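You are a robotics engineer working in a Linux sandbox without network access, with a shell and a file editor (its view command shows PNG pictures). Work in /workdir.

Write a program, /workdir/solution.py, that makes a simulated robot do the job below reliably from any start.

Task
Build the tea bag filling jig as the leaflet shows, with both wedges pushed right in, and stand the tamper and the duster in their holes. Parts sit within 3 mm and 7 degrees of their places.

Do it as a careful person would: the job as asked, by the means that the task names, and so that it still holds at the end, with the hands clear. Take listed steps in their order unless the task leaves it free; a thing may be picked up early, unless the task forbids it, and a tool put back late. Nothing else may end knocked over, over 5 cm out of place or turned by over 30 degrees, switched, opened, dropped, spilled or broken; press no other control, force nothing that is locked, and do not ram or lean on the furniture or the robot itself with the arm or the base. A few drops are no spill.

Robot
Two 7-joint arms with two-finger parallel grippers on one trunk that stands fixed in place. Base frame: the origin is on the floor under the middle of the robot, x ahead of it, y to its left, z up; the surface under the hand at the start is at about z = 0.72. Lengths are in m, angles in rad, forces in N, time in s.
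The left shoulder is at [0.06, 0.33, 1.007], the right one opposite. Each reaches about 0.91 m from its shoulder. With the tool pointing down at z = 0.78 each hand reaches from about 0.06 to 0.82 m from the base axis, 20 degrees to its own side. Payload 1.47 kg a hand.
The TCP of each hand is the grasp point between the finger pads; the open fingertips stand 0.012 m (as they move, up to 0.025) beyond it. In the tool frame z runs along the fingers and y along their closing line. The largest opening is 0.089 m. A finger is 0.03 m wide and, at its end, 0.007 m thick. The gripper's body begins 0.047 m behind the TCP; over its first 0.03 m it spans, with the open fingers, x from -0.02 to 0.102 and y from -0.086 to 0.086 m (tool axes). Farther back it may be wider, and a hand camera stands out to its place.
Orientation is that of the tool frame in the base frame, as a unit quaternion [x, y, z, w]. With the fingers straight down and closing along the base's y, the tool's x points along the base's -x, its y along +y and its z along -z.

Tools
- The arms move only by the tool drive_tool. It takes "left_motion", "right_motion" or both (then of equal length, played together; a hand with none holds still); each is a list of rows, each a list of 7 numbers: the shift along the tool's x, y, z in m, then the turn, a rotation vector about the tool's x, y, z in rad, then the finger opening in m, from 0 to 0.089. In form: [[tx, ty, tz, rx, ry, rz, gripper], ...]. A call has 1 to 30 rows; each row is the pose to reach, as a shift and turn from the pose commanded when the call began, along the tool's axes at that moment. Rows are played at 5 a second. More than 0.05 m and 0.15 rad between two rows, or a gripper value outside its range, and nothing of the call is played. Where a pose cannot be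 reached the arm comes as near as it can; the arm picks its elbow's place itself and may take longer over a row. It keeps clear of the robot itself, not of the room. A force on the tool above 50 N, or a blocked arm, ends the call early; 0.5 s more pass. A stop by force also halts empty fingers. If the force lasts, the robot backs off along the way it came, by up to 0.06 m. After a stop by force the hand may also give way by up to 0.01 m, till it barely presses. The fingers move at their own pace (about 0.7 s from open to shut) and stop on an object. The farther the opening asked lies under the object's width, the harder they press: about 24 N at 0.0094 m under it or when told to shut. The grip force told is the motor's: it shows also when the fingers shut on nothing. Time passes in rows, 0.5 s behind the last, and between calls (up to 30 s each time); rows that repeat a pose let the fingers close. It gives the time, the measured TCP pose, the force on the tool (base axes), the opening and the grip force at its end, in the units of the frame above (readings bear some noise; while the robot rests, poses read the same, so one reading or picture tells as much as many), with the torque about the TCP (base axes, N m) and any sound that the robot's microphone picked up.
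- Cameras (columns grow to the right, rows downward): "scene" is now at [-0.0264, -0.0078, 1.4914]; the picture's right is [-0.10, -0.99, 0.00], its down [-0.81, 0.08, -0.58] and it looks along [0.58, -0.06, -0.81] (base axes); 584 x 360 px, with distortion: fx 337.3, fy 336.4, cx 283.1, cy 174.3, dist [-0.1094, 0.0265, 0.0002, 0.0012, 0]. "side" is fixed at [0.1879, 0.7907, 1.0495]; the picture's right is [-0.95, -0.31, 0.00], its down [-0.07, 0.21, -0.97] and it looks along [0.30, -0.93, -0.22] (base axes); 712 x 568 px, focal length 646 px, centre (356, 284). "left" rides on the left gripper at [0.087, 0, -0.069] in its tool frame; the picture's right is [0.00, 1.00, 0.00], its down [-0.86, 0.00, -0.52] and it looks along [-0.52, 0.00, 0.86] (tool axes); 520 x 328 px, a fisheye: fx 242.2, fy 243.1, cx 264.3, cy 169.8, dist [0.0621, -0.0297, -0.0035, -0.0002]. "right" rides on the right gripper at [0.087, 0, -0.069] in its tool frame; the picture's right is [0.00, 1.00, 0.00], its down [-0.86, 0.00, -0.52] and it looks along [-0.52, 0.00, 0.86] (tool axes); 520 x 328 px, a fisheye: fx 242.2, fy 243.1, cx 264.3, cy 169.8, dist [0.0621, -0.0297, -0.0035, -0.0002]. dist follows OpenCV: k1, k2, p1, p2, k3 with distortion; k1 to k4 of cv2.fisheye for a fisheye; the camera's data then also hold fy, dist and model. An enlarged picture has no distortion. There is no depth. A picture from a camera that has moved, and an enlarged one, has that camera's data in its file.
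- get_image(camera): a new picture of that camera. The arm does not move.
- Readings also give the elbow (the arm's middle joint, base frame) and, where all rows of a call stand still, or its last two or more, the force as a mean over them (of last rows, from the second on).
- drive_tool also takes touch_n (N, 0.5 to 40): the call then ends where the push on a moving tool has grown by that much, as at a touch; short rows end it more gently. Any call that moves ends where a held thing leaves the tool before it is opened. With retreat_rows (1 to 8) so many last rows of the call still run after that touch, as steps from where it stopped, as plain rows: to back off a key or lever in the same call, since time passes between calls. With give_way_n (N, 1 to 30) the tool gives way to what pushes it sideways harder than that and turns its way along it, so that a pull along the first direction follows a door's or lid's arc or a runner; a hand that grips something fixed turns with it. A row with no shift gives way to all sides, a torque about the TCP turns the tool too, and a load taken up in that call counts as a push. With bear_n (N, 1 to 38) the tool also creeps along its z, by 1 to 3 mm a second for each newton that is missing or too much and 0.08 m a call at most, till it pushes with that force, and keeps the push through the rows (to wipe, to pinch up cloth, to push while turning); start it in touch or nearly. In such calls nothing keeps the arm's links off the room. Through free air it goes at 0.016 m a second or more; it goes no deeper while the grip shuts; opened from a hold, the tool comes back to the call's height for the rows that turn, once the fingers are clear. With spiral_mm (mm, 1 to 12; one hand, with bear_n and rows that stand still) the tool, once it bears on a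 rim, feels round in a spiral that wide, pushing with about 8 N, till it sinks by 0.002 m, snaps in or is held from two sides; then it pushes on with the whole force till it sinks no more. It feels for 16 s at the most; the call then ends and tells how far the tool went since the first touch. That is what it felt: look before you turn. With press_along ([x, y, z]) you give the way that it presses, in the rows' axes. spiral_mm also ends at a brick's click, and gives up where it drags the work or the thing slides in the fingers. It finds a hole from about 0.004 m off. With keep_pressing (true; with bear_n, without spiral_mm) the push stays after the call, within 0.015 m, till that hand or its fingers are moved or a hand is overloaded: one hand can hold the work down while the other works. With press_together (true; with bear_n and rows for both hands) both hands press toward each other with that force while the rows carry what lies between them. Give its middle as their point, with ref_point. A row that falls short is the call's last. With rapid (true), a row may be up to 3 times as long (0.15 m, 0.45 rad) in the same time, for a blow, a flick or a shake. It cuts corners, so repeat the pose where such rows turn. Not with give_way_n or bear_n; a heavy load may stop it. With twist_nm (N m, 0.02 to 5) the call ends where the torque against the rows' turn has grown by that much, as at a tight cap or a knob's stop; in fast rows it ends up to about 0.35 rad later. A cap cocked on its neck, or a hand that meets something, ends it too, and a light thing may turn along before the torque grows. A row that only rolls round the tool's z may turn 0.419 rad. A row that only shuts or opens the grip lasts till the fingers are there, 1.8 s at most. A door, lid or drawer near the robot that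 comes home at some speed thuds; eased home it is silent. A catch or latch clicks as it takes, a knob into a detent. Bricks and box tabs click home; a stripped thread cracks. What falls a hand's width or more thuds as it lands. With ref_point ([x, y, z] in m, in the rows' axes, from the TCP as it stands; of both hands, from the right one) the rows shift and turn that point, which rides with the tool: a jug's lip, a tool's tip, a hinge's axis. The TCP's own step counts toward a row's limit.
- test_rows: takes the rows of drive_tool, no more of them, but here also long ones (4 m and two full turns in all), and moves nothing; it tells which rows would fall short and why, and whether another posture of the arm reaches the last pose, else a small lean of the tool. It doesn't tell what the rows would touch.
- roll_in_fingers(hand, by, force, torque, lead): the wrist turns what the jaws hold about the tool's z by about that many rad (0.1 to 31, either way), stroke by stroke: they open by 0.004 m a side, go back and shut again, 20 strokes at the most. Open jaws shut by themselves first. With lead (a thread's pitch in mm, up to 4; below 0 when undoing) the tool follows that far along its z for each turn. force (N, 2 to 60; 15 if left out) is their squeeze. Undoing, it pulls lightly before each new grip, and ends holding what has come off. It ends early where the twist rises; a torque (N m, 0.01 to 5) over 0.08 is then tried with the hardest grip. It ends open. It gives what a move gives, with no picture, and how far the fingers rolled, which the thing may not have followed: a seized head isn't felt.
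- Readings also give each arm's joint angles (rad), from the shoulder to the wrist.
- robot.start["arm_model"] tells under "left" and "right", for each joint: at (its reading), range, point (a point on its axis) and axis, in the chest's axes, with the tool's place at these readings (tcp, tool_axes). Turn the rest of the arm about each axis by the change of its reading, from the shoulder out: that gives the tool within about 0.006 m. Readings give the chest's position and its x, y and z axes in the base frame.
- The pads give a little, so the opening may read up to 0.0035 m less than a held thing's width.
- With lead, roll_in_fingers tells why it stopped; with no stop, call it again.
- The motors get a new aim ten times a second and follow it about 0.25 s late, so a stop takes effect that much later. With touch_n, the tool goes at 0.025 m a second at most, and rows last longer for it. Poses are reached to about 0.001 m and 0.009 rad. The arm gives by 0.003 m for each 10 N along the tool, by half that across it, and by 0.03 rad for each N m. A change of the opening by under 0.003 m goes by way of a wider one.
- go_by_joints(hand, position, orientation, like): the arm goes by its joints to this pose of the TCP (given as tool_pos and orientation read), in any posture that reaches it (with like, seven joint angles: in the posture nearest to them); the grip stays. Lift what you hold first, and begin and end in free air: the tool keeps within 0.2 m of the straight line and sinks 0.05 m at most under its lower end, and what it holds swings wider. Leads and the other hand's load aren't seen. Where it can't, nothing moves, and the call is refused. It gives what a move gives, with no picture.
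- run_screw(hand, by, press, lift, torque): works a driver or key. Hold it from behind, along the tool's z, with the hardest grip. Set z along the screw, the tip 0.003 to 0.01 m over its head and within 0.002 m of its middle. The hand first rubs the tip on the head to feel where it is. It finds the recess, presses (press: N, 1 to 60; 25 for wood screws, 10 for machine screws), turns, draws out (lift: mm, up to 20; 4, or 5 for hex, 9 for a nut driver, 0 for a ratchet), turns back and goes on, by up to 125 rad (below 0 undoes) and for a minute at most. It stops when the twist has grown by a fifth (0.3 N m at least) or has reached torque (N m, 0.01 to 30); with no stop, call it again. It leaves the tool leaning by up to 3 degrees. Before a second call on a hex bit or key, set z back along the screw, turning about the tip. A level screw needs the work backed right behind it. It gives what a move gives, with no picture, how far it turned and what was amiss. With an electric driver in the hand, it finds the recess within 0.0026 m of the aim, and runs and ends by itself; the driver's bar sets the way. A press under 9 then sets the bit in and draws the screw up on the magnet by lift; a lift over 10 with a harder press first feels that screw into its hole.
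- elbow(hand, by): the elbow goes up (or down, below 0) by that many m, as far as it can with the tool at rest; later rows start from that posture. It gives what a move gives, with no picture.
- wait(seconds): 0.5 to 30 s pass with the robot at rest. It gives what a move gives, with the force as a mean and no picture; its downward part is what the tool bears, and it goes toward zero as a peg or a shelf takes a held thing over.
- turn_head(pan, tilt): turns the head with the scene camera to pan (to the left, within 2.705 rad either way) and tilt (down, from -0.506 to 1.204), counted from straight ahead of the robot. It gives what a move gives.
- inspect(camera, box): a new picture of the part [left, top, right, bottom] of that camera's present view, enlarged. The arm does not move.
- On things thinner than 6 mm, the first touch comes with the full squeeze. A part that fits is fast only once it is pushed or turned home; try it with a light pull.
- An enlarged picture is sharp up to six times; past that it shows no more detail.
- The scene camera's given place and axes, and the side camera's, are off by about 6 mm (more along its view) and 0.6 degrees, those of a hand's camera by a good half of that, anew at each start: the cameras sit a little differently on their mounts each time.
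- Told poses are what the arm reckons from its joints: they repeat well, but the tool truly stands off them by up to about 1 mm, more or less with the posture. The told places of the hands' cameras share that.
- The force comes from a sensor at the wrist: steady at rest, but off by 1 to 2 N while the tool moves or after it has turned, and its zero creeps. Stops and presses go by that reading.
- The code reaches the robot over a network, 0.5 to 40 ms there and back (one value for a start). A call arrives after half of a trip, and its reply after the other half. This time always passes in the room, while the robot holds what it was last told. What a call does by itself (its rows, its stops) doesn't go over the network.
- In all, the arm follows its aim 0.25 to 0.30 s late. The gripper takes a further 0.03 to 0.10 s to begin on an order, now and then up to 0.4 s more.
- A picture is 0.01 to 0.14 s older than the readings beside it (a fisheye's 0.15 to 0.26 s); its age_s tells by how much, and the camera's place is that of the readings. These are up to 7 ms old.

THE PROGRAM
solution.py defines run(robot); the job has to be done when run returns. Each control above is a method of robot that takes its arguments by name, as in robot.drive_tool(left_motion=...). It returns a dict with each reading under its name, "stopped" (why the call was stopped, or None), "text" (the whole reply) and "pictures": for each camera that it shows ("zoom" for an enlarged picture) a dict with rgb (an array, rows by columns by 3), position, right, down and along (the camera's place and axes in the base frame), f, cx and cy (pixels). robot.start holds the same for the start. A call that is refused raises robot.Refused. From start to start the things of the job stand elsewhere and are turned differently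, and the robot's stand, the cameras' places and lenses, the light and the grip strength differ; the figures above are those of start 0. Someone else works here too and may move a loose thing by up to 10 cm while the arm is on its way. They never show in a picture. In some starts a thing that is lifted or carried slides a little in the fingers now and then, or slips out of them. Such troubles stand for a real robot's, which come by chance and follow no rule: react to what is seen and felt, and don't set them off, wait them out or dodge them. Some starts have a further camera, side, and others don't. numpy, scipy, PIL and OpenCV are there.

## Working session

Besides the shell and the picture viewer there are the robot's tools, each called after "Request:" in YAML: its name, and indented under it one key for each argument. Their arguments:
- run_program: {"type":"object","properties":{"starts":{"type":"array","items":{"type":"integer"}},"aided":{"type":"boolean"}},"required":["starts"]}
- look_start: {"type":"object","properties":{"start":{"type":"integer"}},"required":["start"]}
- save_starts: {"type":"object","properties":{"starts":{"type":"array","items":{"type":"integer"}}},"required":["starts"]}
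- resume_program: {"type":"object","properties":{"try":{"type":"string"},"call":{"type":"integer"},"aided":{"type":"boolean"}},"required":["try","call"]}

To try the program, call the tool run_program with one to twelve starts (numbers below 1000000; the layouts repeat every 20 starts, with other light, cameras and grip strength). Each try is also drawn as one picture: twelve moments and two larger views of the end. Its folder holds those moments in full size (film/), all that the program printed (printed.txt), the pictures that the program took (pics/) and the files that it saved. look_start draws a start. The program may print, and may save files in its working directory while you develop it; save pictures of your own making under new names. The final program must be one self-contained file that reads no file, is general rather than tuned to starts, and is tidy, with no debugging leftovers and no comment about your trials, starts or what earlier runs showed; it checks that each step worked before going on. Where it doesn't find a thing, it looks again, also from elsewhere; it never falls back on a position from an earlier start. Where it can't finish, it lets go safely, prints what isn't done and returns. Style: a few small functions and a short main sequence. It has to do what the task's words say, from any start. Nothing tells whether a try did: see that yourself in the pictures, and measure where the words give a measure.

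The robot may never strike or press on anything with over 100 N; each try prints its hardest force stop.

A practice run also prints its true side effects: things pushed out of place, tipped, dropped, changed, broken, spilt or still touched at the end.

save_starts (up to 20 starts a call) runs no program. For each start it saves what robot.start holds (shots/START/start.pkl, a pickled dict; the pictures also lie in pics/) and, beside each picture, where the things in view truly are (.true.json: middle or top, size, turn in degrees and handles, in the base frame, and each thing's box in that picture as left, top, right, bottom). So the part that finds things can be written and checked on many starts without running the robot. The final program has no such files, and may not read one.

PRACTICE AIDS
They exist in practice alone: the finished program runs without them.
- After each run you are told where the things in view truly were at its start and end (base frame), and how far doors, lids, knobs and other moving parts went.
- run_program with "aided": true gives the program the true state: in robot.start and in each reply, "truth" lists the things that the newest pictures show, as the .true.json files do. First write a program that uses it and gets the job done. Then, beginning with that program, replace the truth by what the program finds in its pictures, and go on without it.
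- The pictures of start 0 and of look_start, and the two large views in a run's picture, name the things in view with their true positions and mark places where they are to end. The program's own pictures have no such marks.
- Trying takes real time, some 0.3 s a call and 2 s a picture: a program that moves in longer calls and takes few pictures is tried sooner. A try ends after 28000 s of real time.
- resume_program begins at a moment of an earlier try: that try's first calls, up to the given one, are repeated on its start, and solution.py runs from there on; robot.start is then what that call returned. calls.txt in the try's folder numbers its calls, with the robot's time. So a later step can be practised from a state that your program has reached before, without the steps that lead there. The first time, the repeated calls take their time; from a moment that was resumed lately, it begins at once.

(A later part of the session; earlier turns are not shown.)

```bash
cd /workdir; wc -l src/*.py; cat src/k_main.py; cat src/j_work.py
```

```text
   266 src/a_shapes.py
   224 src/b_vision.py
    67 src/c_arm.py
   249 src/d_plan.py
    89 src/e_hand.py
   145 src/f_bench.py
    91 src/g_survey.py
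   354 src/h_find.py
   200 src/i_plan.py
   295 src/j_work.py
    71 src/k_main.py
  2051 total


# ---------------------------------------------------------------- the job

SETBACKS, STEPS = 12, 60                     # the most that the program goes through


def open_steps(bench):
    """What is still to do, in the leaflet's order: a name, a function and its arguments."""
    for kind in DEPTHS:
        places = [bench.jig @ seat for seat in seats(kind)]
        things = [next((thing for thing in bench.of_kind(kind) if sits(kind, thing.pose, seat)), None)
                  for seat in places]
        for thing, seat in zip(things, places):
            if thing is None:
                yield f"{kind} to be set in", bring, kind, seat
        for thing, seat in zip(things, places):
            if thing and kind == "wedge" and standing_out(thing, seat) > RIGHT_IN:
                crowded = any(np.linalg.norm(other.middle - thing.middle) < 0.08 for other in bench.of_kind("funnel"))
                yield "wedge to be pushed right in", nudge_home if crowded else pinch_home, thing, seat


def put_aside(bench, hand):
    """Set the part in the hand down on a free spot, in a way that the present grip allows."""
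    thing = hand.load
    poses = [spot for rest, place in product(rests(thing.kind), free_places(bench, thing, 3))
             for spot in spots(bench, thing, place, rest)]
    tools = [hand.placing(pose, Z * 0.03) for pose in poses]
    costs = bench.awkwardness(hand, tools, 0.02) + [10 * (1 + tool[2, 2]) for tool in tools] if poses else [np.inf]
    set_down(bench, hand, poses[np.argmin(costs)] if np.isfinite(np.min(costs)) else thing.pose)


def free_hands(bench):
    """Leave nothing in the hands, and lift them clear."""
    for hand in bench.hands:
        if hand.holding and not attempt(put_aside, bench, hand) and hand.holding:
            hand.rise(-0.2, touch_n=3)
        if hand.load:
            release(hand, 10 * MM)


def build(bench):
    """Work through the leaflet, taking stock after each setback and once the last part is in."""
    setbacks, in_a_row, checked = 0, 0, False
    for _ in range(STEPS):
        name, action, *arguments = next(open_steps(bench), (None, None))
        lost = action is bring and not bench.loose(arguments[0]) and in_a_row > 2
        if lost or setbacks == SETBACKS or (action is None and checked):
            break
        if action: snapshot(bench, name.split()[0])  #dev
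        checked = action is None or (checked and action is not bring)
        if action is None:
            attempt(take_stock, bench)
        elif attempt(action, bench, *arguments):
            in_a_row = 0
        else:
            free_hands(bench)
            attempt(take_stock, bench, in_a_row)
            setbacks, in_a_row = setbacks + 1, in_a_row + 1


def run(robot):
    robot = Spy(robot)  #dev
    bench = Bench(robot)
    if "STATE" in globals(): bench = restore(robot, STATE); globals()["survey"] = lambda b: None  #dev
    if attempt(survey, bench):
        build(bench)
        for hand in bench.hands:
            attempt(bench.park, hand)
    undone = [step[0] for step in open_steps(bench)] if bench.things else ["everything"]
    print("Not done: " + ", ".join(undone) + "." if undone else "The jig is built.")


# ---------------------------------------------------------------- picking a part up and setting it in

CARRIERS = {"bar": ("base", "upright"), "wedge": ("upright", "bar"), "funnel": ("upright", "bar")}     # else the base
HELD = spread_of((1.2, 1, 1.2), (0.5, 1, 0.5))                          # how a part may sit, in the tool frame
SLID, SLID_FAR = spread_of((4, 1, 4), (0.7, 5, 0.7)), spread_of((6, 1, 9), (0.7, 7, 0.7))
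PECKS = [0 * Z] + [sign * MM * np.array([x, y, 0])
                   for x, y in ((0, 1), (1.3, 0), (0, 2), (1.3, 1), (1.3, -1), (2.5, 0)) for sign in (1, -1)]
PINCHED = 32 * MM                                                       # a tenon with a wedge's head against it
HEAD_END, RIGHT_IN = 19.5 * MM, 1.6 * MM


def around(kind, pose, margin):
    shape = SHAPES[kind]
    return carry(pose, block(*np.c_[shape.low - margin, shape.high + margin]))


def sight_part(bench, hand, thing, pose):
    """Measure where a part lies under the hand."""
    shape, others, spread = SHAPES[thing.kind], bench.bodies(thing), spread_of((3, 3, 0.7), (0.4, 0.4, 3))
    hand.rest()
    views = [bench.look(hand.name, around(thing.kind, pose, 0.015))]
    match = search(shape, pose, views, spread, others)
    if match.quality < 0.7:
        match = search(shape, match.pose, views, spread_of((5, 5, 1.5), (3, 3, 6)), others, most=4000)
    keep("pick", thing.kind, match.pose, views, hand, bench)  #dev
    log("pick", thing.kind, hand.name, "moved", fmt(inverse(pose) @ match.pose), round(match.quality, 2), round(match.seen, 2))  #dev
    thing.pose = match.pose
    for guess in look_alikes("wedge", match.pose) if thing.kind == "wedge" else ():
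        rolled = search(shape, guess, views, spread, others)
        if rolled.quality > 0.75 and mark_of(shape, rolled, views, others) > mark_of(shape, match, views, others) + 0.1:
            thing.pose = rolled.pose
            raise Trouble("the wedge lies on another side")
    if match.quality < 0.55:
        bench.things.remove(thing)
        raise Trouble(f"the {thing.kind} is not where it was")


def pick(bench, plan):
    hand, thing = plan.hand, plan.thing
    bench.tried.append(plan.up.tool)
    hand.set_fingers(plan.grip.width + plan.up.slack)
    bench.travel(hand, shifted(plan.up.tool, Z * 0.07))
    sight_part(bench, hand, thing, plan.up.part)
    tool = thing.pose @ plan.grip.tool
    if hand.steer(tool, touch_n=5) and hand.pose[2, 3] > tool[2, 3] + 3 * MM:
        raise Trouble(f"the fingers met something on the way to the {thing.kind}")
    hand.set_fingers(plan.grip.width - 12 * MM)
    hand.load, hand.grip, hand.grasp = thing, plan.grip, inverse(plan.grip.tool)
    if abs(hand.reading("finger_gap") + MM - plan.grip.width) > 4 * MM:
        raise Trouble(f"the fingers did not close on the {thing.kind}")
    out = way_out(bench, thing, plan.up.part)
    if out is not None and out.any():
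        hand.move(*(shifted(hand.aim, shift + Z * 4 * MM) for shift in (0, out)), speed=0.03, touch_n=6)


@lru_cache(None)
def carrier_shape(kinds):
    return joined([(SHAPES[kind], seat) for kind in kinds for seat in seats(kind) or [np.eye(4)]])


def close_views(bench, hand, thing, pose, seat):
    """Views of a thing near its seat from the hand and the head, their poses corrected by what carries the seat."""
    kinds = CARRIERS.get(thing.kind, ("base",))
    points = np.vstack([around(thing.kind, pose, 0.01), around(thing.kind, seat, 0.03)])
    blockers = bench.bodies(thing, *bench.of_kind(*kinds)) + [(SHAPES[thing.kind], pose)]
    spread = spread_of((1.6, 4 if thing.kind == "wedge" else 1.6, 1.6), (0.2, 0.2, 0.2))
    hand.rest()
    views = [bench.look(camera, points) for camera in (hand.name, "scene")]
    matches = [search(carrier_shape(kinds), bench.jig, [view], spread, blockers, frame(seat[:3, 3])) for view in views]
    for view, match in zip(views, matches):
        log("  reg", fmt(inverse(frame(seat[:3, 3])) @ match.pose @ inverse(bench.jig) @ frame(seat[:3, 3])), round(match.quality, 2), round(match.seen, 2))  #dev
        if match.quality > 0.5 and match.seen > 0.1:
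            view.pose = bench.jig @ inverse(match.pose) @ view.pose
    if max((match.quality for match in matches if match.seen > 0.1), default=1) < 0.5:
        raise Trouble("the jig is not where it was")
    return views


def sight_load(bench, hand, views, tool):
    """Measure how the part sits in the fingers; tool is the hand's pose as the views have it."""
    thing, shape, guess = hand.load, SHAPES[hand.load.kind], tool @ hand.grasp
    match = search(shape, guess, views, HELD, bench.bodies(), tool, most=300)
    overlap = carry(guess, shape.corners)[:, 2].max() - lowest(hand.shape, tool)
    for sunk in (0, *np.arange(0.016, overlap - 0.005, 0.018)):
        if match.quality < 0.88:
            spread = SLID_FAR if sunk else SLID
            slid = search(shape, shifted(guess, -Z * sunk), views, spread, bench.bodies(), tool, most=4000)
            if slid.quality > match.quality + 0.09 and slid.seen > 0.7 * match.seen:
                log("  slid", fmt(inverse(tool) @ slid.pose @ inverse(hand.grasp)), round(slid.quality, 2), round(match.quality, 2))  #dev
                match = slid
    keep("held", thing.kind, match.pose, views, hand, bench)  #dev
    log("  held", fmt(inverse(tool) @ match.pose @ inverse(hand.grasp)), round(match.quality, 2), round(match.seen, 2))  #dev
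    if match.quality < 0.5 or not hand.holding:
        raise Trouble(f"the {thing.kind} is not seen in the hand")
    hand.grasp = inverse(tool) @ match.pose


def correction_of(bench, hand, view):
    """What turns a pose as the arm reckons it into the pose as a corrected view from that hand has it."""
    return view.pose @ inverse(view.told @ bench.mounts[hand.name])


def sight_seat(bench, hand, seat):
    """Measure the part in the hand against its seat; gives the seat's pose as the arm reckons it."""
    views = close_views(bench, hand, hand.load, hand.load_pose, seat)
    correction = correction_of(bench, hand, views[0])
    sight_load(bench, hand, views, correction @ hand.pose)
    log("  vs seat", fmt(inverse(seat) @ correction @ hand.load_pose))  #dev
    return inverse(correction) @ seat


def feel_down(hand, home, clear):
    """Lower the part into its seat, slowly through the mouth, and tell whether it met the floor there."""
    hand.steer(shifted(home, Z * clear), touch_n=6)
    caught = hand.steer(shifted(home, Z * (clear - 8 * MM)), speed=0.008, touch_n=6)
    landed = not caught and hand.steer(shifted(home, -Z * 8 * MM), speed=0.015, touch_n=6)
    return bool(landed) and hand.pose[2, 3] - home[2, 3] < 6 * MM


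def lower_in(bench, hand, seat):
    """Line the part up over its seat and lower it by touch.

    Where it catches at the mouth it is tried a little to the side; after a deeper catch it is lined up afresh.
    """
    kind = hand.load.kind
    clear = short = DEPTHS[kind] + 3 * MM
    bench.travel(hand, hand.placing(seat, Z * (clear + 0.028)))
    for side in PECKS[:2] + PECKS[:7] + PECKS:
        if not side.any() or short < clear - 10 * MM:
            hand.steer(hand.placing(sight_seat(bench, hand, seat), Z * (clear + 6 * MM)), touch_n=6)
            home = hand.placing(sight_seat(bench, hand, seat))
        if feel_down(hand, shifted(home, side), clear) and hand.holding:
            return
        short = hand.pose[2, 3] - home[2, 3]
        log("  CAUGHT", kind, round(short * 1000, 1))  #dev
        hand.rise(max(clear - short, 2 * MM), speed=0.04, touch_n=12)
        if not hand.holding:
            raise Trouble(f"the {kind} has slipped out")
    raise Trouble(f"the {kind} does not go in")


def slide_in(bench, hand, seat):
    """Feel for the bar with the wedge, then slide the wedge's tip into the tenon just above it."""
    out = seat[:3, 0]
    clear = out * (DEPTHS["wedge"] + 3 * MM)
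    bench.travel(hand, hand.placing(seat, clear + Z * 0.025))
    for _ in range(4):
        hand.steer(hand.placing(sight_seat(bench, hand, seat), clear + Z * 7 * MM), touch_n=3)
        home = hand.placing(sight_seat(bench, hand, seat))
        hand.steer(*(shifted(home, clear + Z * z * MM) for z in (3, -4)), speed=0.01, touch_n=2)
        home[2, 3] = hand.pose[2, 3] + 0.6 * MM
        hand.steer(shifted(home, clear))
        hand.steer(shifted(home, out * 12.5 * MM), speed=0.02, touch_n=3)
        aim = sight_seat(bench, hand, seat)
        if sits("wedge", hand.load_pose, aim):
            return
        log("  CAUGHT wedge", fmt(inverse(aim) @ hand.load_pose))  #dev
        hand.move(shifted(hand.aim, out * 10 * MM), touch_n=6)
    raise Trouble("the wedge does not go in")


def set_down(bench, hand, spot):
    """Put the part in the hand on the table by touch."""
    bench.travel(hand, hand.placing(spot, Z * 0.03))
    hand.rest()
    sight_load(bench, hand, [bench.look(hand.name, around(hand.load.kind, hand.load_pose, 0.025))], hand.pose)
    if not hand.steer(*(hand.placing(spot, Z * height) for height in (0.008, -0.008)), touch_n=3):
        raise Trouble(f"the {hand.load.kind} does not meet the table")
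    if np.abs(hand.load_pose - spot)[:3, 3].max() > 8 * MM:
        raise Trouble(f"the {hand.load.kind} met something on its way down")
    hand.grasp = inverse(hand.pose) @ laid_flat(hand.load.kind, spot, lowest(SHAPES[hand.load.kind], spot))


def release(hand, slack):
    hand.load.pose = hand.load_pose
    hand.set_fingers(hand.grip.width + slack)
    hand.load = None
    hand.rise(0.08, speed=0.08)


def standing_out(wedge, seat):
    return (inverse(seat) @ wedge.pose)[0, 3]


def confirm(bench, hand, thing, seat):
    """See that a part has stayed in its seat."""
    wedge = thing.kind == "wedge"
    guess = seat @ frame(X * standing_out(thing, seat) * wedge)
    views = close_views(bench, hand, thing, guess, seat)
    spread = spread_of((5 if wedge else 1.5, 1.5, 2), (1, 1, 1.5))
    match = search(SHAPES[thing.kind], guess, views, spread, bench.bodies(thing), guess)
    keep("seated", thing.kind, match.pose, views, hand, bench)  #dev
    log("  seated", fmt(inverse(seat) @ match.pose), round(match.quality, 2), round(match.seen, 2))  #dev
    thing.pose = match.pose
    if match.quality < 0.55 or not sits(thing.kind, thing.pose, seat):
        raise Trouble(f"the {thing.kind} is not in its seat")


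def draw_out(bench, things):
    """Draw one of the things into the open, with the shut fingertips pressing lightly on its top."""
    for thing in things:
        plan = drag_plan(bench, thing)
        if plan:
            hand, tool, shift = plan
            log("DRAG", thing.kind, hand.name, fmt(tool), shift)  #dev
            hand.set_fingers(0)
            bench.travel(hand, shifted(tool, Z * 0.05))
            touched = hand.steer(*(shifted(tool, Z * height) for height in (0.008, -0.008)), touch_n=3)
            if touched and hand.pose[2, 3] < tool[2, 3] + 6 * MM:
                hand.move(shifted(hand.aim, shift), speed=0.015, bear_n=4, press_along=(-hand.aim[2, :3]).tolist())
                thing.pose = shifted(thing.pose, shift)
            hand.rise(0.06, speed=0.08)
            take_stock(bench)
            return
    bench.things = [thing for thing in bench.things if thing not in things]
    raise Trouble(f"there is no way to take hold of a {things[0].kind}")


def bring(bench, kind, seat):
    """Set a part of this kind into the seat or, if none can be taken there as things stand, make way for one."""
    if not bench.loose(kind):
        raise Trouble(f"no loose {kind} is to be seen")
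    plan = next_move(bench, kind, seat)
    if plan is None:
        draw_out(bench, candidates(bench, kind))
        return
    hand, thing, goal = plan.hand, plan.thing, plan.down.part
    log("PLAN", kind, thing.kind, hand.name, round(plan.cost, 2), fmt(inverse(bench.jig) @ plan.up.part), fmt(inverse(bench.jig) @ goal))  #dev
    pick(bench, plan)
    if sits(kind, goal, seat):
        (slide_in if kind == "wedge" else lower_in)(bench, hand, goal)
    elif thing.kind == "bar":
        hand.move(shifted(hand.aim, (goal - plan.up.part)[:3, 3]), speed=0.015, touch_n=8)
    else:
        set_down(bench, hand, goal)
    release(hand, plan.down.slack)
    if sits(kind, goal, seat):
        confirm(bench, hand, thing, goal)


def reach_down(bench, wedge, seat, opening, offset):
    """Lower the fingers of the handier arm to a wedge's height, closing along it, this far out from its seat."""
    options = []
    for hand, turn, lean in product(bench.hands, np.radians((-90, 90)), np.radians((0, 10, 20, 30))):
        place = carry(seat, X * offset + Z * (11 + 5 * np.tan(lean)) * MM)
        tips = frame(place, -Y * lean) @ frame(turn=turn_of(seat))
        pose = tips @ frame(Z * fingertip(PINCHED), Z * turn) @ POINTING_DOWN
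        cost = bench.awkwardness(hand, [shifted(pose, Z * height) for height in (0.04, 0.08)], 0).sum()
        options.append((cost + 0.5 * hand.parked + 2 * lean, hand, pose))
    cost, hand, pose = min(options, key=lambda option: option[0])
    if not np.isfinite(cost):
        raise Trouble("the wedge is out of reach")
    hand.set_fingers(opening)
    bench.travel(hand, shifted(pose, Z * 0.03))
    view = close_views(bench, hand, wedge, wedge.pose, seat)[0]
    pose = inverse(correction_of(bench, hand, view)) @ pose
    if hand.steer(pose, touch_n=4):
        raise Trouble("the fingers met something on the way to the wedge")
    return hand, shifted(pose, -seat[:3, 0] * offset)


def pinch_home(bench, wedge, seat):
    """Squeeze the wedge's head against the tenon in small steps, so that the loose frame does not rock."""
    short, middle, out = standing_out(wedge, seat), HEAD_END - PINCHED / 2, seat[:3, 0]
    hand, pose = reach_down(bench, wedge, seat, PINCHED + short + 14 * MM, middle + short / 2)
    log("PINCH", hand.name, round(short * 1000, 1))  #dev
    for left in np.linspace(short + 3.3 * MM, 0, 2 + int(short / (3.3 * MM))):
        hand.opening = PINCHED + left + MM
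        level = pose @ frame(Z * (fingertip(PINCHED) - fingertip(hand.opening)))
        hand.steer(shifted(level, out * (middle + max(left - MM, 0) / 2)), speed=0.005)
    hand.set_fingers(0)
    hand.rest()
    short, wedge.pose = hand.reading("finger_gap") - PINCHED, seat
    hand.set_fingers(PINCHED + 18 * MM)
    hand.rise(0.06, speed=0.08)
    confirm(bench, hand, wedge, seat)
    if abs(short) > MM:
        raise Trouble("the wedge is not right in")
    wedge.pose = seat @ frame(X * short)


def nudge_home(bench, wedge, seat):
    """Push a wedge that has crept out back with the shut fingers; the funnels leave no room to pinch it."""
    home, out = HEAD_END + FINGER_THICK, seat[:3, 0]
    hand, pose = reach_down(bench, wedge, seat, 0, home + standing_out(wedge, seat) + 6 * MM)
    log("NUDGE", hand.name, round(standing_out(wedge, seat) * 1000, 1))  #dev
    hand.steer(shifted(pose, out * home), speed=0.005, touch_n=4)
    hand.steer(shifted(pose, out * (home + 6 * MM)))
    hand.rise(0.06, speed=0.08)
    wedge.pose = seat
    confirm(bench, hand, wedge, seat)
    if standing_out(wedge, seat) > RIGHT_IN:
        raise Trouble("the wedge is not right in")
```

```bash
cd /workdir; cat src/f_bench.py; cat src/i_plan.py
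```

```text
# ---------------------------------------------------------------- the bench: what is known, and getting about

class Bench:
    """The two hands and all things on the table.  jig is the base's pose; table is where it stood at first."""

    def __init__(self, robot):
        self.robot, self.readings = robot, dict(robot.start)
        self.hands = [Hand(robot, name, self.readings) for name in ("right", "left")]
        self.jig = self.table = None
        self.things, self.surveyed, self.at_first, self.tried = [], False, None, []
        self.mounts = {camera: np.eye(4) for camera in ("scene", "right", "left")}
        self.head, self.sightings = None, []

    def enlarge(self, camera, box):
        picture = self.robot.inspect(camera=camera, box=[int(v) for v in box])["pictures"]["zoom"]
        balls = np.vstack([hand.joints.balls(hand.reading("joint angles")[None])[0] for hand in self.hands])
        return View(picture, self.mounts[camera]).mask([(hand.shape, hand.pose) for hand in self.hands], balls)

    def look(self, camera, points):
        """An enlarged picture of the points."""
        lens = self.robot.start["pictures"][camera]
        poses = {"scene": self.head, **{hand.name: hand.pose @ LENS for hand in self.hands}}
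        local = carry(inverse(poses[camera] @ self.mounts[camera]), points)
        radius = np.arctan2(np.linalg.norm(local[:, :2], axis=1), local[:, 2])[:, None]
        radius = np.tan(np.minimum(radius, 1)) if camera == "scene" else radius
        radius *= 1 + lens["dist"][0] * radius ** 2
        pixels = lens["f"] * unit(local[:, :2]) * radius + (lens["cx"], lens["cy"])
        size, edge = np.array(lens["rgb"].shape[1::-1]), np.array([0 if camera == "scene" else 70, 0])
        low, high = np.maximum(pixels.min(axis=0) - 6, edge), np.minimum(pixels.max(axis=0) + 6, size - edge)
        middle = np.clip((low + high) / 2, 30, size - 30)
        return self.enlarge(camera, np.r_[np.minimum(low, middle - 30), np.maximum(high, middle + 30)])

    def of_kind(self, *kinds):
        return [thing for thing in self.things if thing.kind in kinds]

    def missing(self, *kinds):
        return any(len(self.of_kind(kind)) < LOOKS[kind][0] for kind in kinds)

    def seated(self, thing):
        return any(sits(thing.kind, thing.pose, self.jig @ seat) for seat in seats(thing.kind))

    def loose(self, *kinds):
        return [thing for thing in self.of_kind(*kinds) if not self.seated(thing)]

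    def bodies(self, *but):
        """All that stands on the table, without the things named and those in a hand."""
        held = [hand.load for hand in self.hands]
        found = [thing.body for thing in self.things if thing not in but and thing not in held]
        return found if self.surveyed else found + [(UNSURVEYED, self.table)]

    def walls(self, hand):
        return [(SURROUNDINGS, self.table), (PARKED[-hand.side], np.eye(4))]

    def room(self, hand, poses, angles):
        """For each posture: the gap of hand and load to the things on the table, and of the whole arm to the walls."""
        dots = np.vstack([hand.shape.dots] + ([carry(hand.grasp, SHAPES[hand.load.kind].dots)] if hand.load else []))
        dots, walls = carry(poses, dots), self.walls(hand)
        return (np.minimum(least_gaps(dots, self.bodies(), 0.04), dots[..., 2].min(axis=1) - self.jig[2, 3]),
                np.minimum(least_gaps(dots, walls, 0.04), link_room(hand.joints, angles, walls)))

    def lifts(self, hand, pose, seed=None):
        """Some poses in free air straight above a pose, with their joint angles."""
        poses = np.array([shifted(pose, Z * height) for height in np.arange(0, 0.25, 0.02)])
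        angles, costs = hand.joints.solve(poses, seed, 0.08 if seed is None else 0.5)
        if seed is not None:
            angles[0], costs[0] = seed, 0
        free = np.isfinite(costs) & (self.room(hand, poses, angles)[0] > 0.024)
        return list(zip(poses[free], angles[free]))[:7:2]

    def shortfall(self, hand, postures):
        """By how much the arm comes nearer to things than wanted while its joints run through the postures."""
        path = np.vstack([np.linspace(a, b, 2 + int(np.max(np.abs(b - a) * (30, 30, 20, 30, 15, 15, 6))))
                          for a, b in zip(postures, postures[1:])])
        poses, share = hand.joints.forward(path)[0], np.linspace(0, 1, len(path))
        if poses[:, 2, 3].min() < poses[[0, -1], 2, 3].min() - 0.04:
            return np.inf
        table, walls = self.room(hand, poses, path)
        ends = np.minimum(walls[0] + 0.05 * share, walls[-1] + 0.05 * (1 - share))
        if table.min() < 0.014 or walls.min() < min(0.005, ends.min() - 0.003):
            return np.inf
        return max(0, np.max(np.minimum(ends, 0.025) - walls), 0.02 - table.min())

    def route(self, hand, goal):
        """A way to a pose: up, across by the joints (if need be with a detour), and down."""
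        pairs = list(product(self.lifts(hand, hand.aim, hand.reading("joint angles")), self.lifts(hand, goal)))
        pairs.sort(key=lambda pair: pair[0][0][2, 3] + pair[1][0][2, 3])
        chance, best = np.random.default_rng(0), (np.inf, None)
        for trial in range(200 if pairs else 0):
            route = list(pairs[trial % len(pairs)])
            if trial >= len(pairs):
                via = route[0][1] + (route[1][1] - route[0][1]) * chance.uniform(0, 1, 7)
                via += chance.normal(0, 0.2, 7) * (1, 1, 0, 1, 0, 0, 0)
                route.insert(1, (hand.joints.forward(via[None])[0][0], via))
                climb = route[1][0][2, 3] - max(route[0][0][2, 3], route[2][0][2, 3])
                if climb > trial * MM or not np.isfinite(hand.joints.solve(route[1][0][None], via)[1][0]):
                    continue
            best = min(best, (self.shortfall(hand, [angles for _, angles in route]), route), key=lambda b: b[0])
            if best[0] <= 0.0002 * max(5, trial - len(pairs)):
                break
        if best[1] is None:
            raise Trouble(f"the {hand.name} hand has no free way")
        return best[1]

    def go(self, hand, goal):
        route, hand.parked = self.route(hand, goal), False
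        stop = route[0][0][2, 3] > hand.aim[2, 3] + MM and hand.move(route[0][0], speed=0.15)
        for pose, angles in route[1:]:
            stop = stop or hand.swing(pose, angles)
        if route[-1][0][2, 3] > goal[2, 3] + MM:
            stop = stop or (hand.move(goal, touch_n=8) if hand.load else hand.move(goal))
        if stop:
            raise Trouble(f"the {hand.name} hand was stopped on its way ({stop})")
        if np.abs(hand.pose - goal).max() > 0.03:
            raise Trouble(f"the {hand.name} hand did not get to its goal")

    def travel(self, hand, goal):
        """Bring a hand to a pose in free air, with the other one out of the way."""
        for other in self.hands:
            if other is not hand:
                self.park(other)
        self.go(hand, goal)

    def park(self, hand):
        if not hand.parked:
            y = 0.38 if hand.side > 0 else np.clip(self.table[1, 3] - 0.36, -0.44, -0.37)
            self.go(hand, frame((0.26, y, 1.06), Z * np.pi) @ POINTING_DOWN)
            hand.parked = True

    def awkwardness(self, hand, poses, gap):
        """How awkward each pose is; infinite where it is out of reach or leaves less than the gap to things."""
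        angles, costs = hand.joints.solve(np.array(poses))
        table, walls = self.room(hand, np.array(poses), angles)
        return np.where((table > gap) & (walls > 0.015), costs, np.inf)

    def vantage(self, hand, target, heading, distance):
        """A free pose from which the hand's camera looks at the target, about along the heading."""
        options = []
        for swerve, pitch, scale in product((0, -20, 20, -45, 45), (65, 55, 75, 45), (1, 0.85, 1.15)):
            pose = frame(turn=Z * (heading + swerve * DEG)) @ frame(turn=Y * (pitch - 59) * DEG) @ POINTING_DOWN
            pose = shifted(pose, target - carry(pose @ LENS, Z * distance * scale))
            options.append((pose, abs(swerve) / 40 + abs(pitch - 65) / 30 + 3 * abs(scale - 1)))
        costs = self.awkwardness(hand, [pose for pose, _ in options], 0.035) + [cost for _, cost in options]
        return options[costs.argmin()][0] if np.isfinite(costs.min()) else None


# ---------------------------------------------------------------- choosing what to move, and how

REGRIP_COST = 2.2
STEADY = ("holder", "upright", "wedge")      # the parts that stand well on the bare table


@dataclass
class Plan:
    cost: float
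    hand: Hand
    thing: Thing
    grip: Grip
    up: Stance
    down: Stance


def passage(bench, thing, pose):
    """A test of whether a thing can go from a pose through some shifts without running into another."""
    shape = SHAPES[thing.kind]
    gaps = [(body, min(clearance(shape, pose, [body], 0.01) - 1.5 * MM, MM)) for body in bench.bodies(thing)]
    return lambda path: all(clearance(shape, shifted(pose, step), [body], 0.01) > gap
                            for step in path for body, gap in gaps)


def way_out(bench, thing, pose):
    """The least level shift after which a thing can be lifted from a pose without meeting another, or None."""
    free, sunk = passage(bench, thing, pose), clearance(SHAPES[thing.kind], pose, bench.bodies(thing), 0.01) < -4.5 * MM
    for reach, turn in [(0, 0), *product(() if sunk else (0.015, 0.03, 0.05, 0.08), (180, 135, 225, 90, 270))]:
        shift = carry(frame(turn=Z * turn * DEG), X * reach)
        across = [shift * share + Z * 4 * MM for share in (0.25, 0.5, 0.75)]
        if free(across + [shift + Z * height for height in np.arange(1, 11) / 100]):
            return shift
    return None


def sites(bench, thing, pose, fetching, partners=()):
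    """For each hand, its stances for taking a thing from a pose (those tried before cost more) or for leaving it.

    Only grips that also suit the partners, the sites at the other end of the move, are worked out.
    """
    if fetching and way_out(bench, thing, pose) is None:
        return []
    table = min(bench.jig[2, 3], lowest(SHAPES[thing.kind], pose))
    found = [Site(hand.joints, thing.kind, pose, bench.bodies(thing), bench.walls(hand), table, fetching,
                  [pair[k] for pair in partners if pair]) for k, hand in enumerate(bench.hands)]
    for site, tool in product(found, bench.tried if fetching else ()):
        site.costs += 0.7 * np.all(np.abs(site.tools - tool) < (0.4, 0.4, 0.4, 0.02), axis=(2, 3))
    return found


def cheapest(plans):
    return min(filter(None, plans), key=lambda plan: plan.cost, default=None)


def transfer(bench, thing, sources, targets, lifting=True):
    """The best plan for moving a thing between two lists of sites, or None."""
    found = [(hand, *best_transfer(thing.kind, source, target, lifting))
             for hand, source, target in zip(bench.hands, sources, targets)]
    return cheapest(Plan(cost, hand, thing, *rest) for hand, cost, *rest in found if np.isfinite(cost))


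def direct(bench, thing, pose, lifting=True):
    return transfer(bench, thing, sites(bench, thing, thing.pose, True), sites(bench, thing, pose, False), lifting)


def free_places(bench, thing, count, shun=()):
    """The roomiest places on the table, well apart and not near the things to be shunned."""
    places = carry(bench.table, block(range(-170, 41, 10), range(-350, 351, 10), (0,)) * MM)
    bodies = bench.bodies(thing) + [(SURROUNDINGS, bench.table)]
    marks = least_gaps(places[:, None] + np.array([Z * 0.01, Z * 0.07]), bodies, 0.1)
    roomy, found = marks > SHAPES[thing.kind].radius * 0.7 + 0.01, []
    marks -= 0.05 * np.linalg.norm(places - thing.middle, axis=1)
    roomy &= least_gaps(places[:, None], [other.body for other in shun], 0.2) > 0.09 + SHAPES[thing.kind].radius
    while len(found) < count and roomy.any():
        found.append(places[roomy][marks[roomy].argmax()])
        roomy &= np.linalg.norm(places - found[-1], axis=1) > 0.08
    return found


def spots(bench, thing, place, rest):
    """The poses in which a thing can be left at a place to rest in one way; an overturned wedge may tip into it."""
    shape, lying = SHAPES[thing.kind], [rest]
    if thing.kind == "wedge" and thing.pose[2, 2] < 0.9:
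        tilt = 20 * DEG if abs(rest[2, 0]) > 0.5 else 30 * DEG
        lying += [frame(turn=axis * tilt) @ rest for axis in (X, -X, Y, -Y)]
    headings = 8 if rest[2, 2] < 0.99 else max(1, 8 // SPINS[thing.kind])
    poses = [frame(place - Z * lowest(shape, pose), Z * k * np.pi / 4) @ pose
             for pose in lying for k in range(headings)]
    return [pose for pose in poses if clearance(shape, pose, bench.bodies(thing), 0.01) > 8 * MM]


def better_rests(thing, gain):
    """The ways to rest in which a thing is more upright than now, by the gain at least."""
    return [rest for rest in rests(thing.kind) if rest[2, 2] > thing.pose[2, 2] + gain]


def stopover(bench, thing, goals=(), shun=(), gain=-0.5):
    """A plan that takes a thing to a free spot, from where it can go on to one of the goals, if there are any."""
    sources, targets = sites(bench, thing, thing.pose, True), [sites(bench, thing, goal, False) for goal in goals]
    for rest, place in product(better_rests(thing, gain), free_places(bench, thing, 4, shun)):
        plans = []
        for spot in spots(bench, thing, place, rest):
            plan = onward = transfer(bench, thing, sources, sites(bench, thing, spot, False, [sources]))
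            if plan and targets:
                again = sites(bench, thing, laid_flat(thing.kind, spot, place[2]), True, targets)
                onward = cheapest(transfer(bench, thing, again, target) for target in targets)
            if onward:
                plans.append(replace(plan, cost=plan.cost + onward.cost))
        if plans:
            return cheapest(plans)
    return None


def slide(bench, thing, goal):
    """A plan that slides a thing a little, to where it can be taken to the goal."""
    targets = sites(bench, thing, goal, False)
    for shift in (-0.012, -0.007, 0.012, -0.02):
        pose = shifted(thing.pose, X * shift)
        if (clearance(SHAPES[thing.kind], pose, bench.bodies(thing), 0.01) > 3 * MM
                and transfer(bench, thing, sites(bench, thing, pose, True), targets)):
            return direct(bench, thing, pose, lifting=False)
    return None


def astray(bench, thing):
    """Whether a loose part has fallen over or lies on the jig."""
    return thing.pose[2, 2] < 0.99 or clearance(*thing.body, [bench.things[0].body], 0.01) < 2 * MM


def make_way(bench, things, goal):
    """Plans, or None, for a first move that helps one of the things to the goal, the plainest first."""
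    for thing in things:
        yield slide(bench, thing, goal) if thing.kind == "bar" else stopover(bench, thing, [goal])
    for thing in things:
        yield stopover(bench, thing, gain=0.5)
        for rest in better_rests(thing, 0.5)[-1:]:
            goals = [spot for place in free_places(bench, thing, 2) for spot in spots(bench, thing, place, rest)]
            yield stopover(bench, thing, goals) if goals else None
    gaps = {other: min(clearance(*other.body, [thing.body], 0.1) for thing in things if thing is not other)
            for other in bench.loose(*DEPTHS) if other.kind != "bar" and things != [other]}
    for other in sorted(gaps, key=gaps.get):
        if gaps[other] < 0.08:
            yield stopover(bench, other, shun=things)
    for thing in things:
        if clearance(*thing.body, bench.bodies(thing), 0.02) < 8 * MM:
            yield stopover(bench, thing)


def candidates(bench, kind):
    """The parts of a kind to choose from; any that are astray come first."""
    return [thing for thing in bench.loose(kind) if astray(bench, thing)] or bench.loose(kind)


def next_move(bench, kind, seat):
    """A plan that fills the seat or, if no part can be taken there with ease as things stand, makes way for one."""
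    things = candidates(bench, kind)
    plan = cheapest(direct(bench, thing, seat) for thing in things)
    if plan and plan.cost > 2 * REGRIP_COST and kind in STEADY:
        detour = stopover(bench, plan.thing, [seat])
        return detour if detour and detour.cost + REGRIP_COST < plan.cost else plan
    return plan or next(filter(None, make_way(bench, things, seat)), None)


def ways_into_the_open(bench, thing):
    """Level shifts that give a thing more room or bring it nearer to the middle of the table, the best first."""
    shape, free = SHAPES[thing.kind], passage(bench, thing, thing.pose)
    others, middle = bench.bodies(thing) + [(SURROUNDINGS, bench.table)], carry(bench.table, -X * 0.12)

    def openness(shift):
        far = np.linalg.norm(np.maximum(np.abs(thing.middle + shift - middle)[:2] - (0.05, 0.3), 0))
        return clearance(shape, shifted(thing.pose, shift), others, 0.06) - 0.5 * far

    shifts = [carry(frame(turn=Z * turn), X * reach) for turn in np.arange(16) * np.pi / 8 for reach in (0.04, 0.07)]
    shifts = [shift for shift in shifts if openness(shift) > openness(0 * X) + 0.01
              and free(np.outer((0.1, 0.2, 0.4, 0.6, 0.8, 1), shift))]
    return sorted(shifts, key=openness, reverse=True)


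def drag_plan(bench, thing):
    """A hand, a pose in which its shut fingertips bear on top of a thing, and a shift to draw it by; or None."""
    skin = carry(thing.pose, SHAPES[thing.kind].skin)
    top = skin[skin[:, 2] > skin[:, 2].max() - 1.5 * MM].mean(axis=0)
    ways = list(product(np.arange(0, 360, 22.5), (0, -25, 25, -40, 40), (0, -10, 10)))
    tools = np.array([frame(top + Z * FINGER_THICK * np.sin(abs(lean) * DEG), Z * heading * DEG)
                      @ frame(turn=X * lean * DEG) @ POINTING_DOWN @ frame(X * aside * MM - Z * fingertip(0))
                      for heading, lean, aside in ways])
    options = []
    for hand, shift in product(bench.hands, ways_into_the_open(bench, thing)[:6]):
        (angles, start), (_, end) = hand.joints.solve(tools), hand.joints.solve(shifted(tools, shift + Z * 0.05))
        costs = start + end + [abs(lean) / 25 + abs(aside) / 20 for _, lean, aside in ways]
        costs[link_room(hand.joints, angles, bench.walls(hand)) < 0.01] = np.inf
        others = bench.bodies(thing) + bench.walls(hand)
        for k in np.argsort(costs)[:np.isfinite(costs).sum()]:
            if all(clearance(hand_shape(0), shifted(tools[k], step), others, 0.01) > 2.5 * MM
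                   for step in (0 * Z, 0.02 * Z, 0.05 * Z, 0.2 * shift, 0.5 * shift, shift)):
                options.append((costs[k] + 0.3 * len(options), hand, tools[k], shift))
                break
    return min(options, key=itemgetter(0))[1:] if options else None
```

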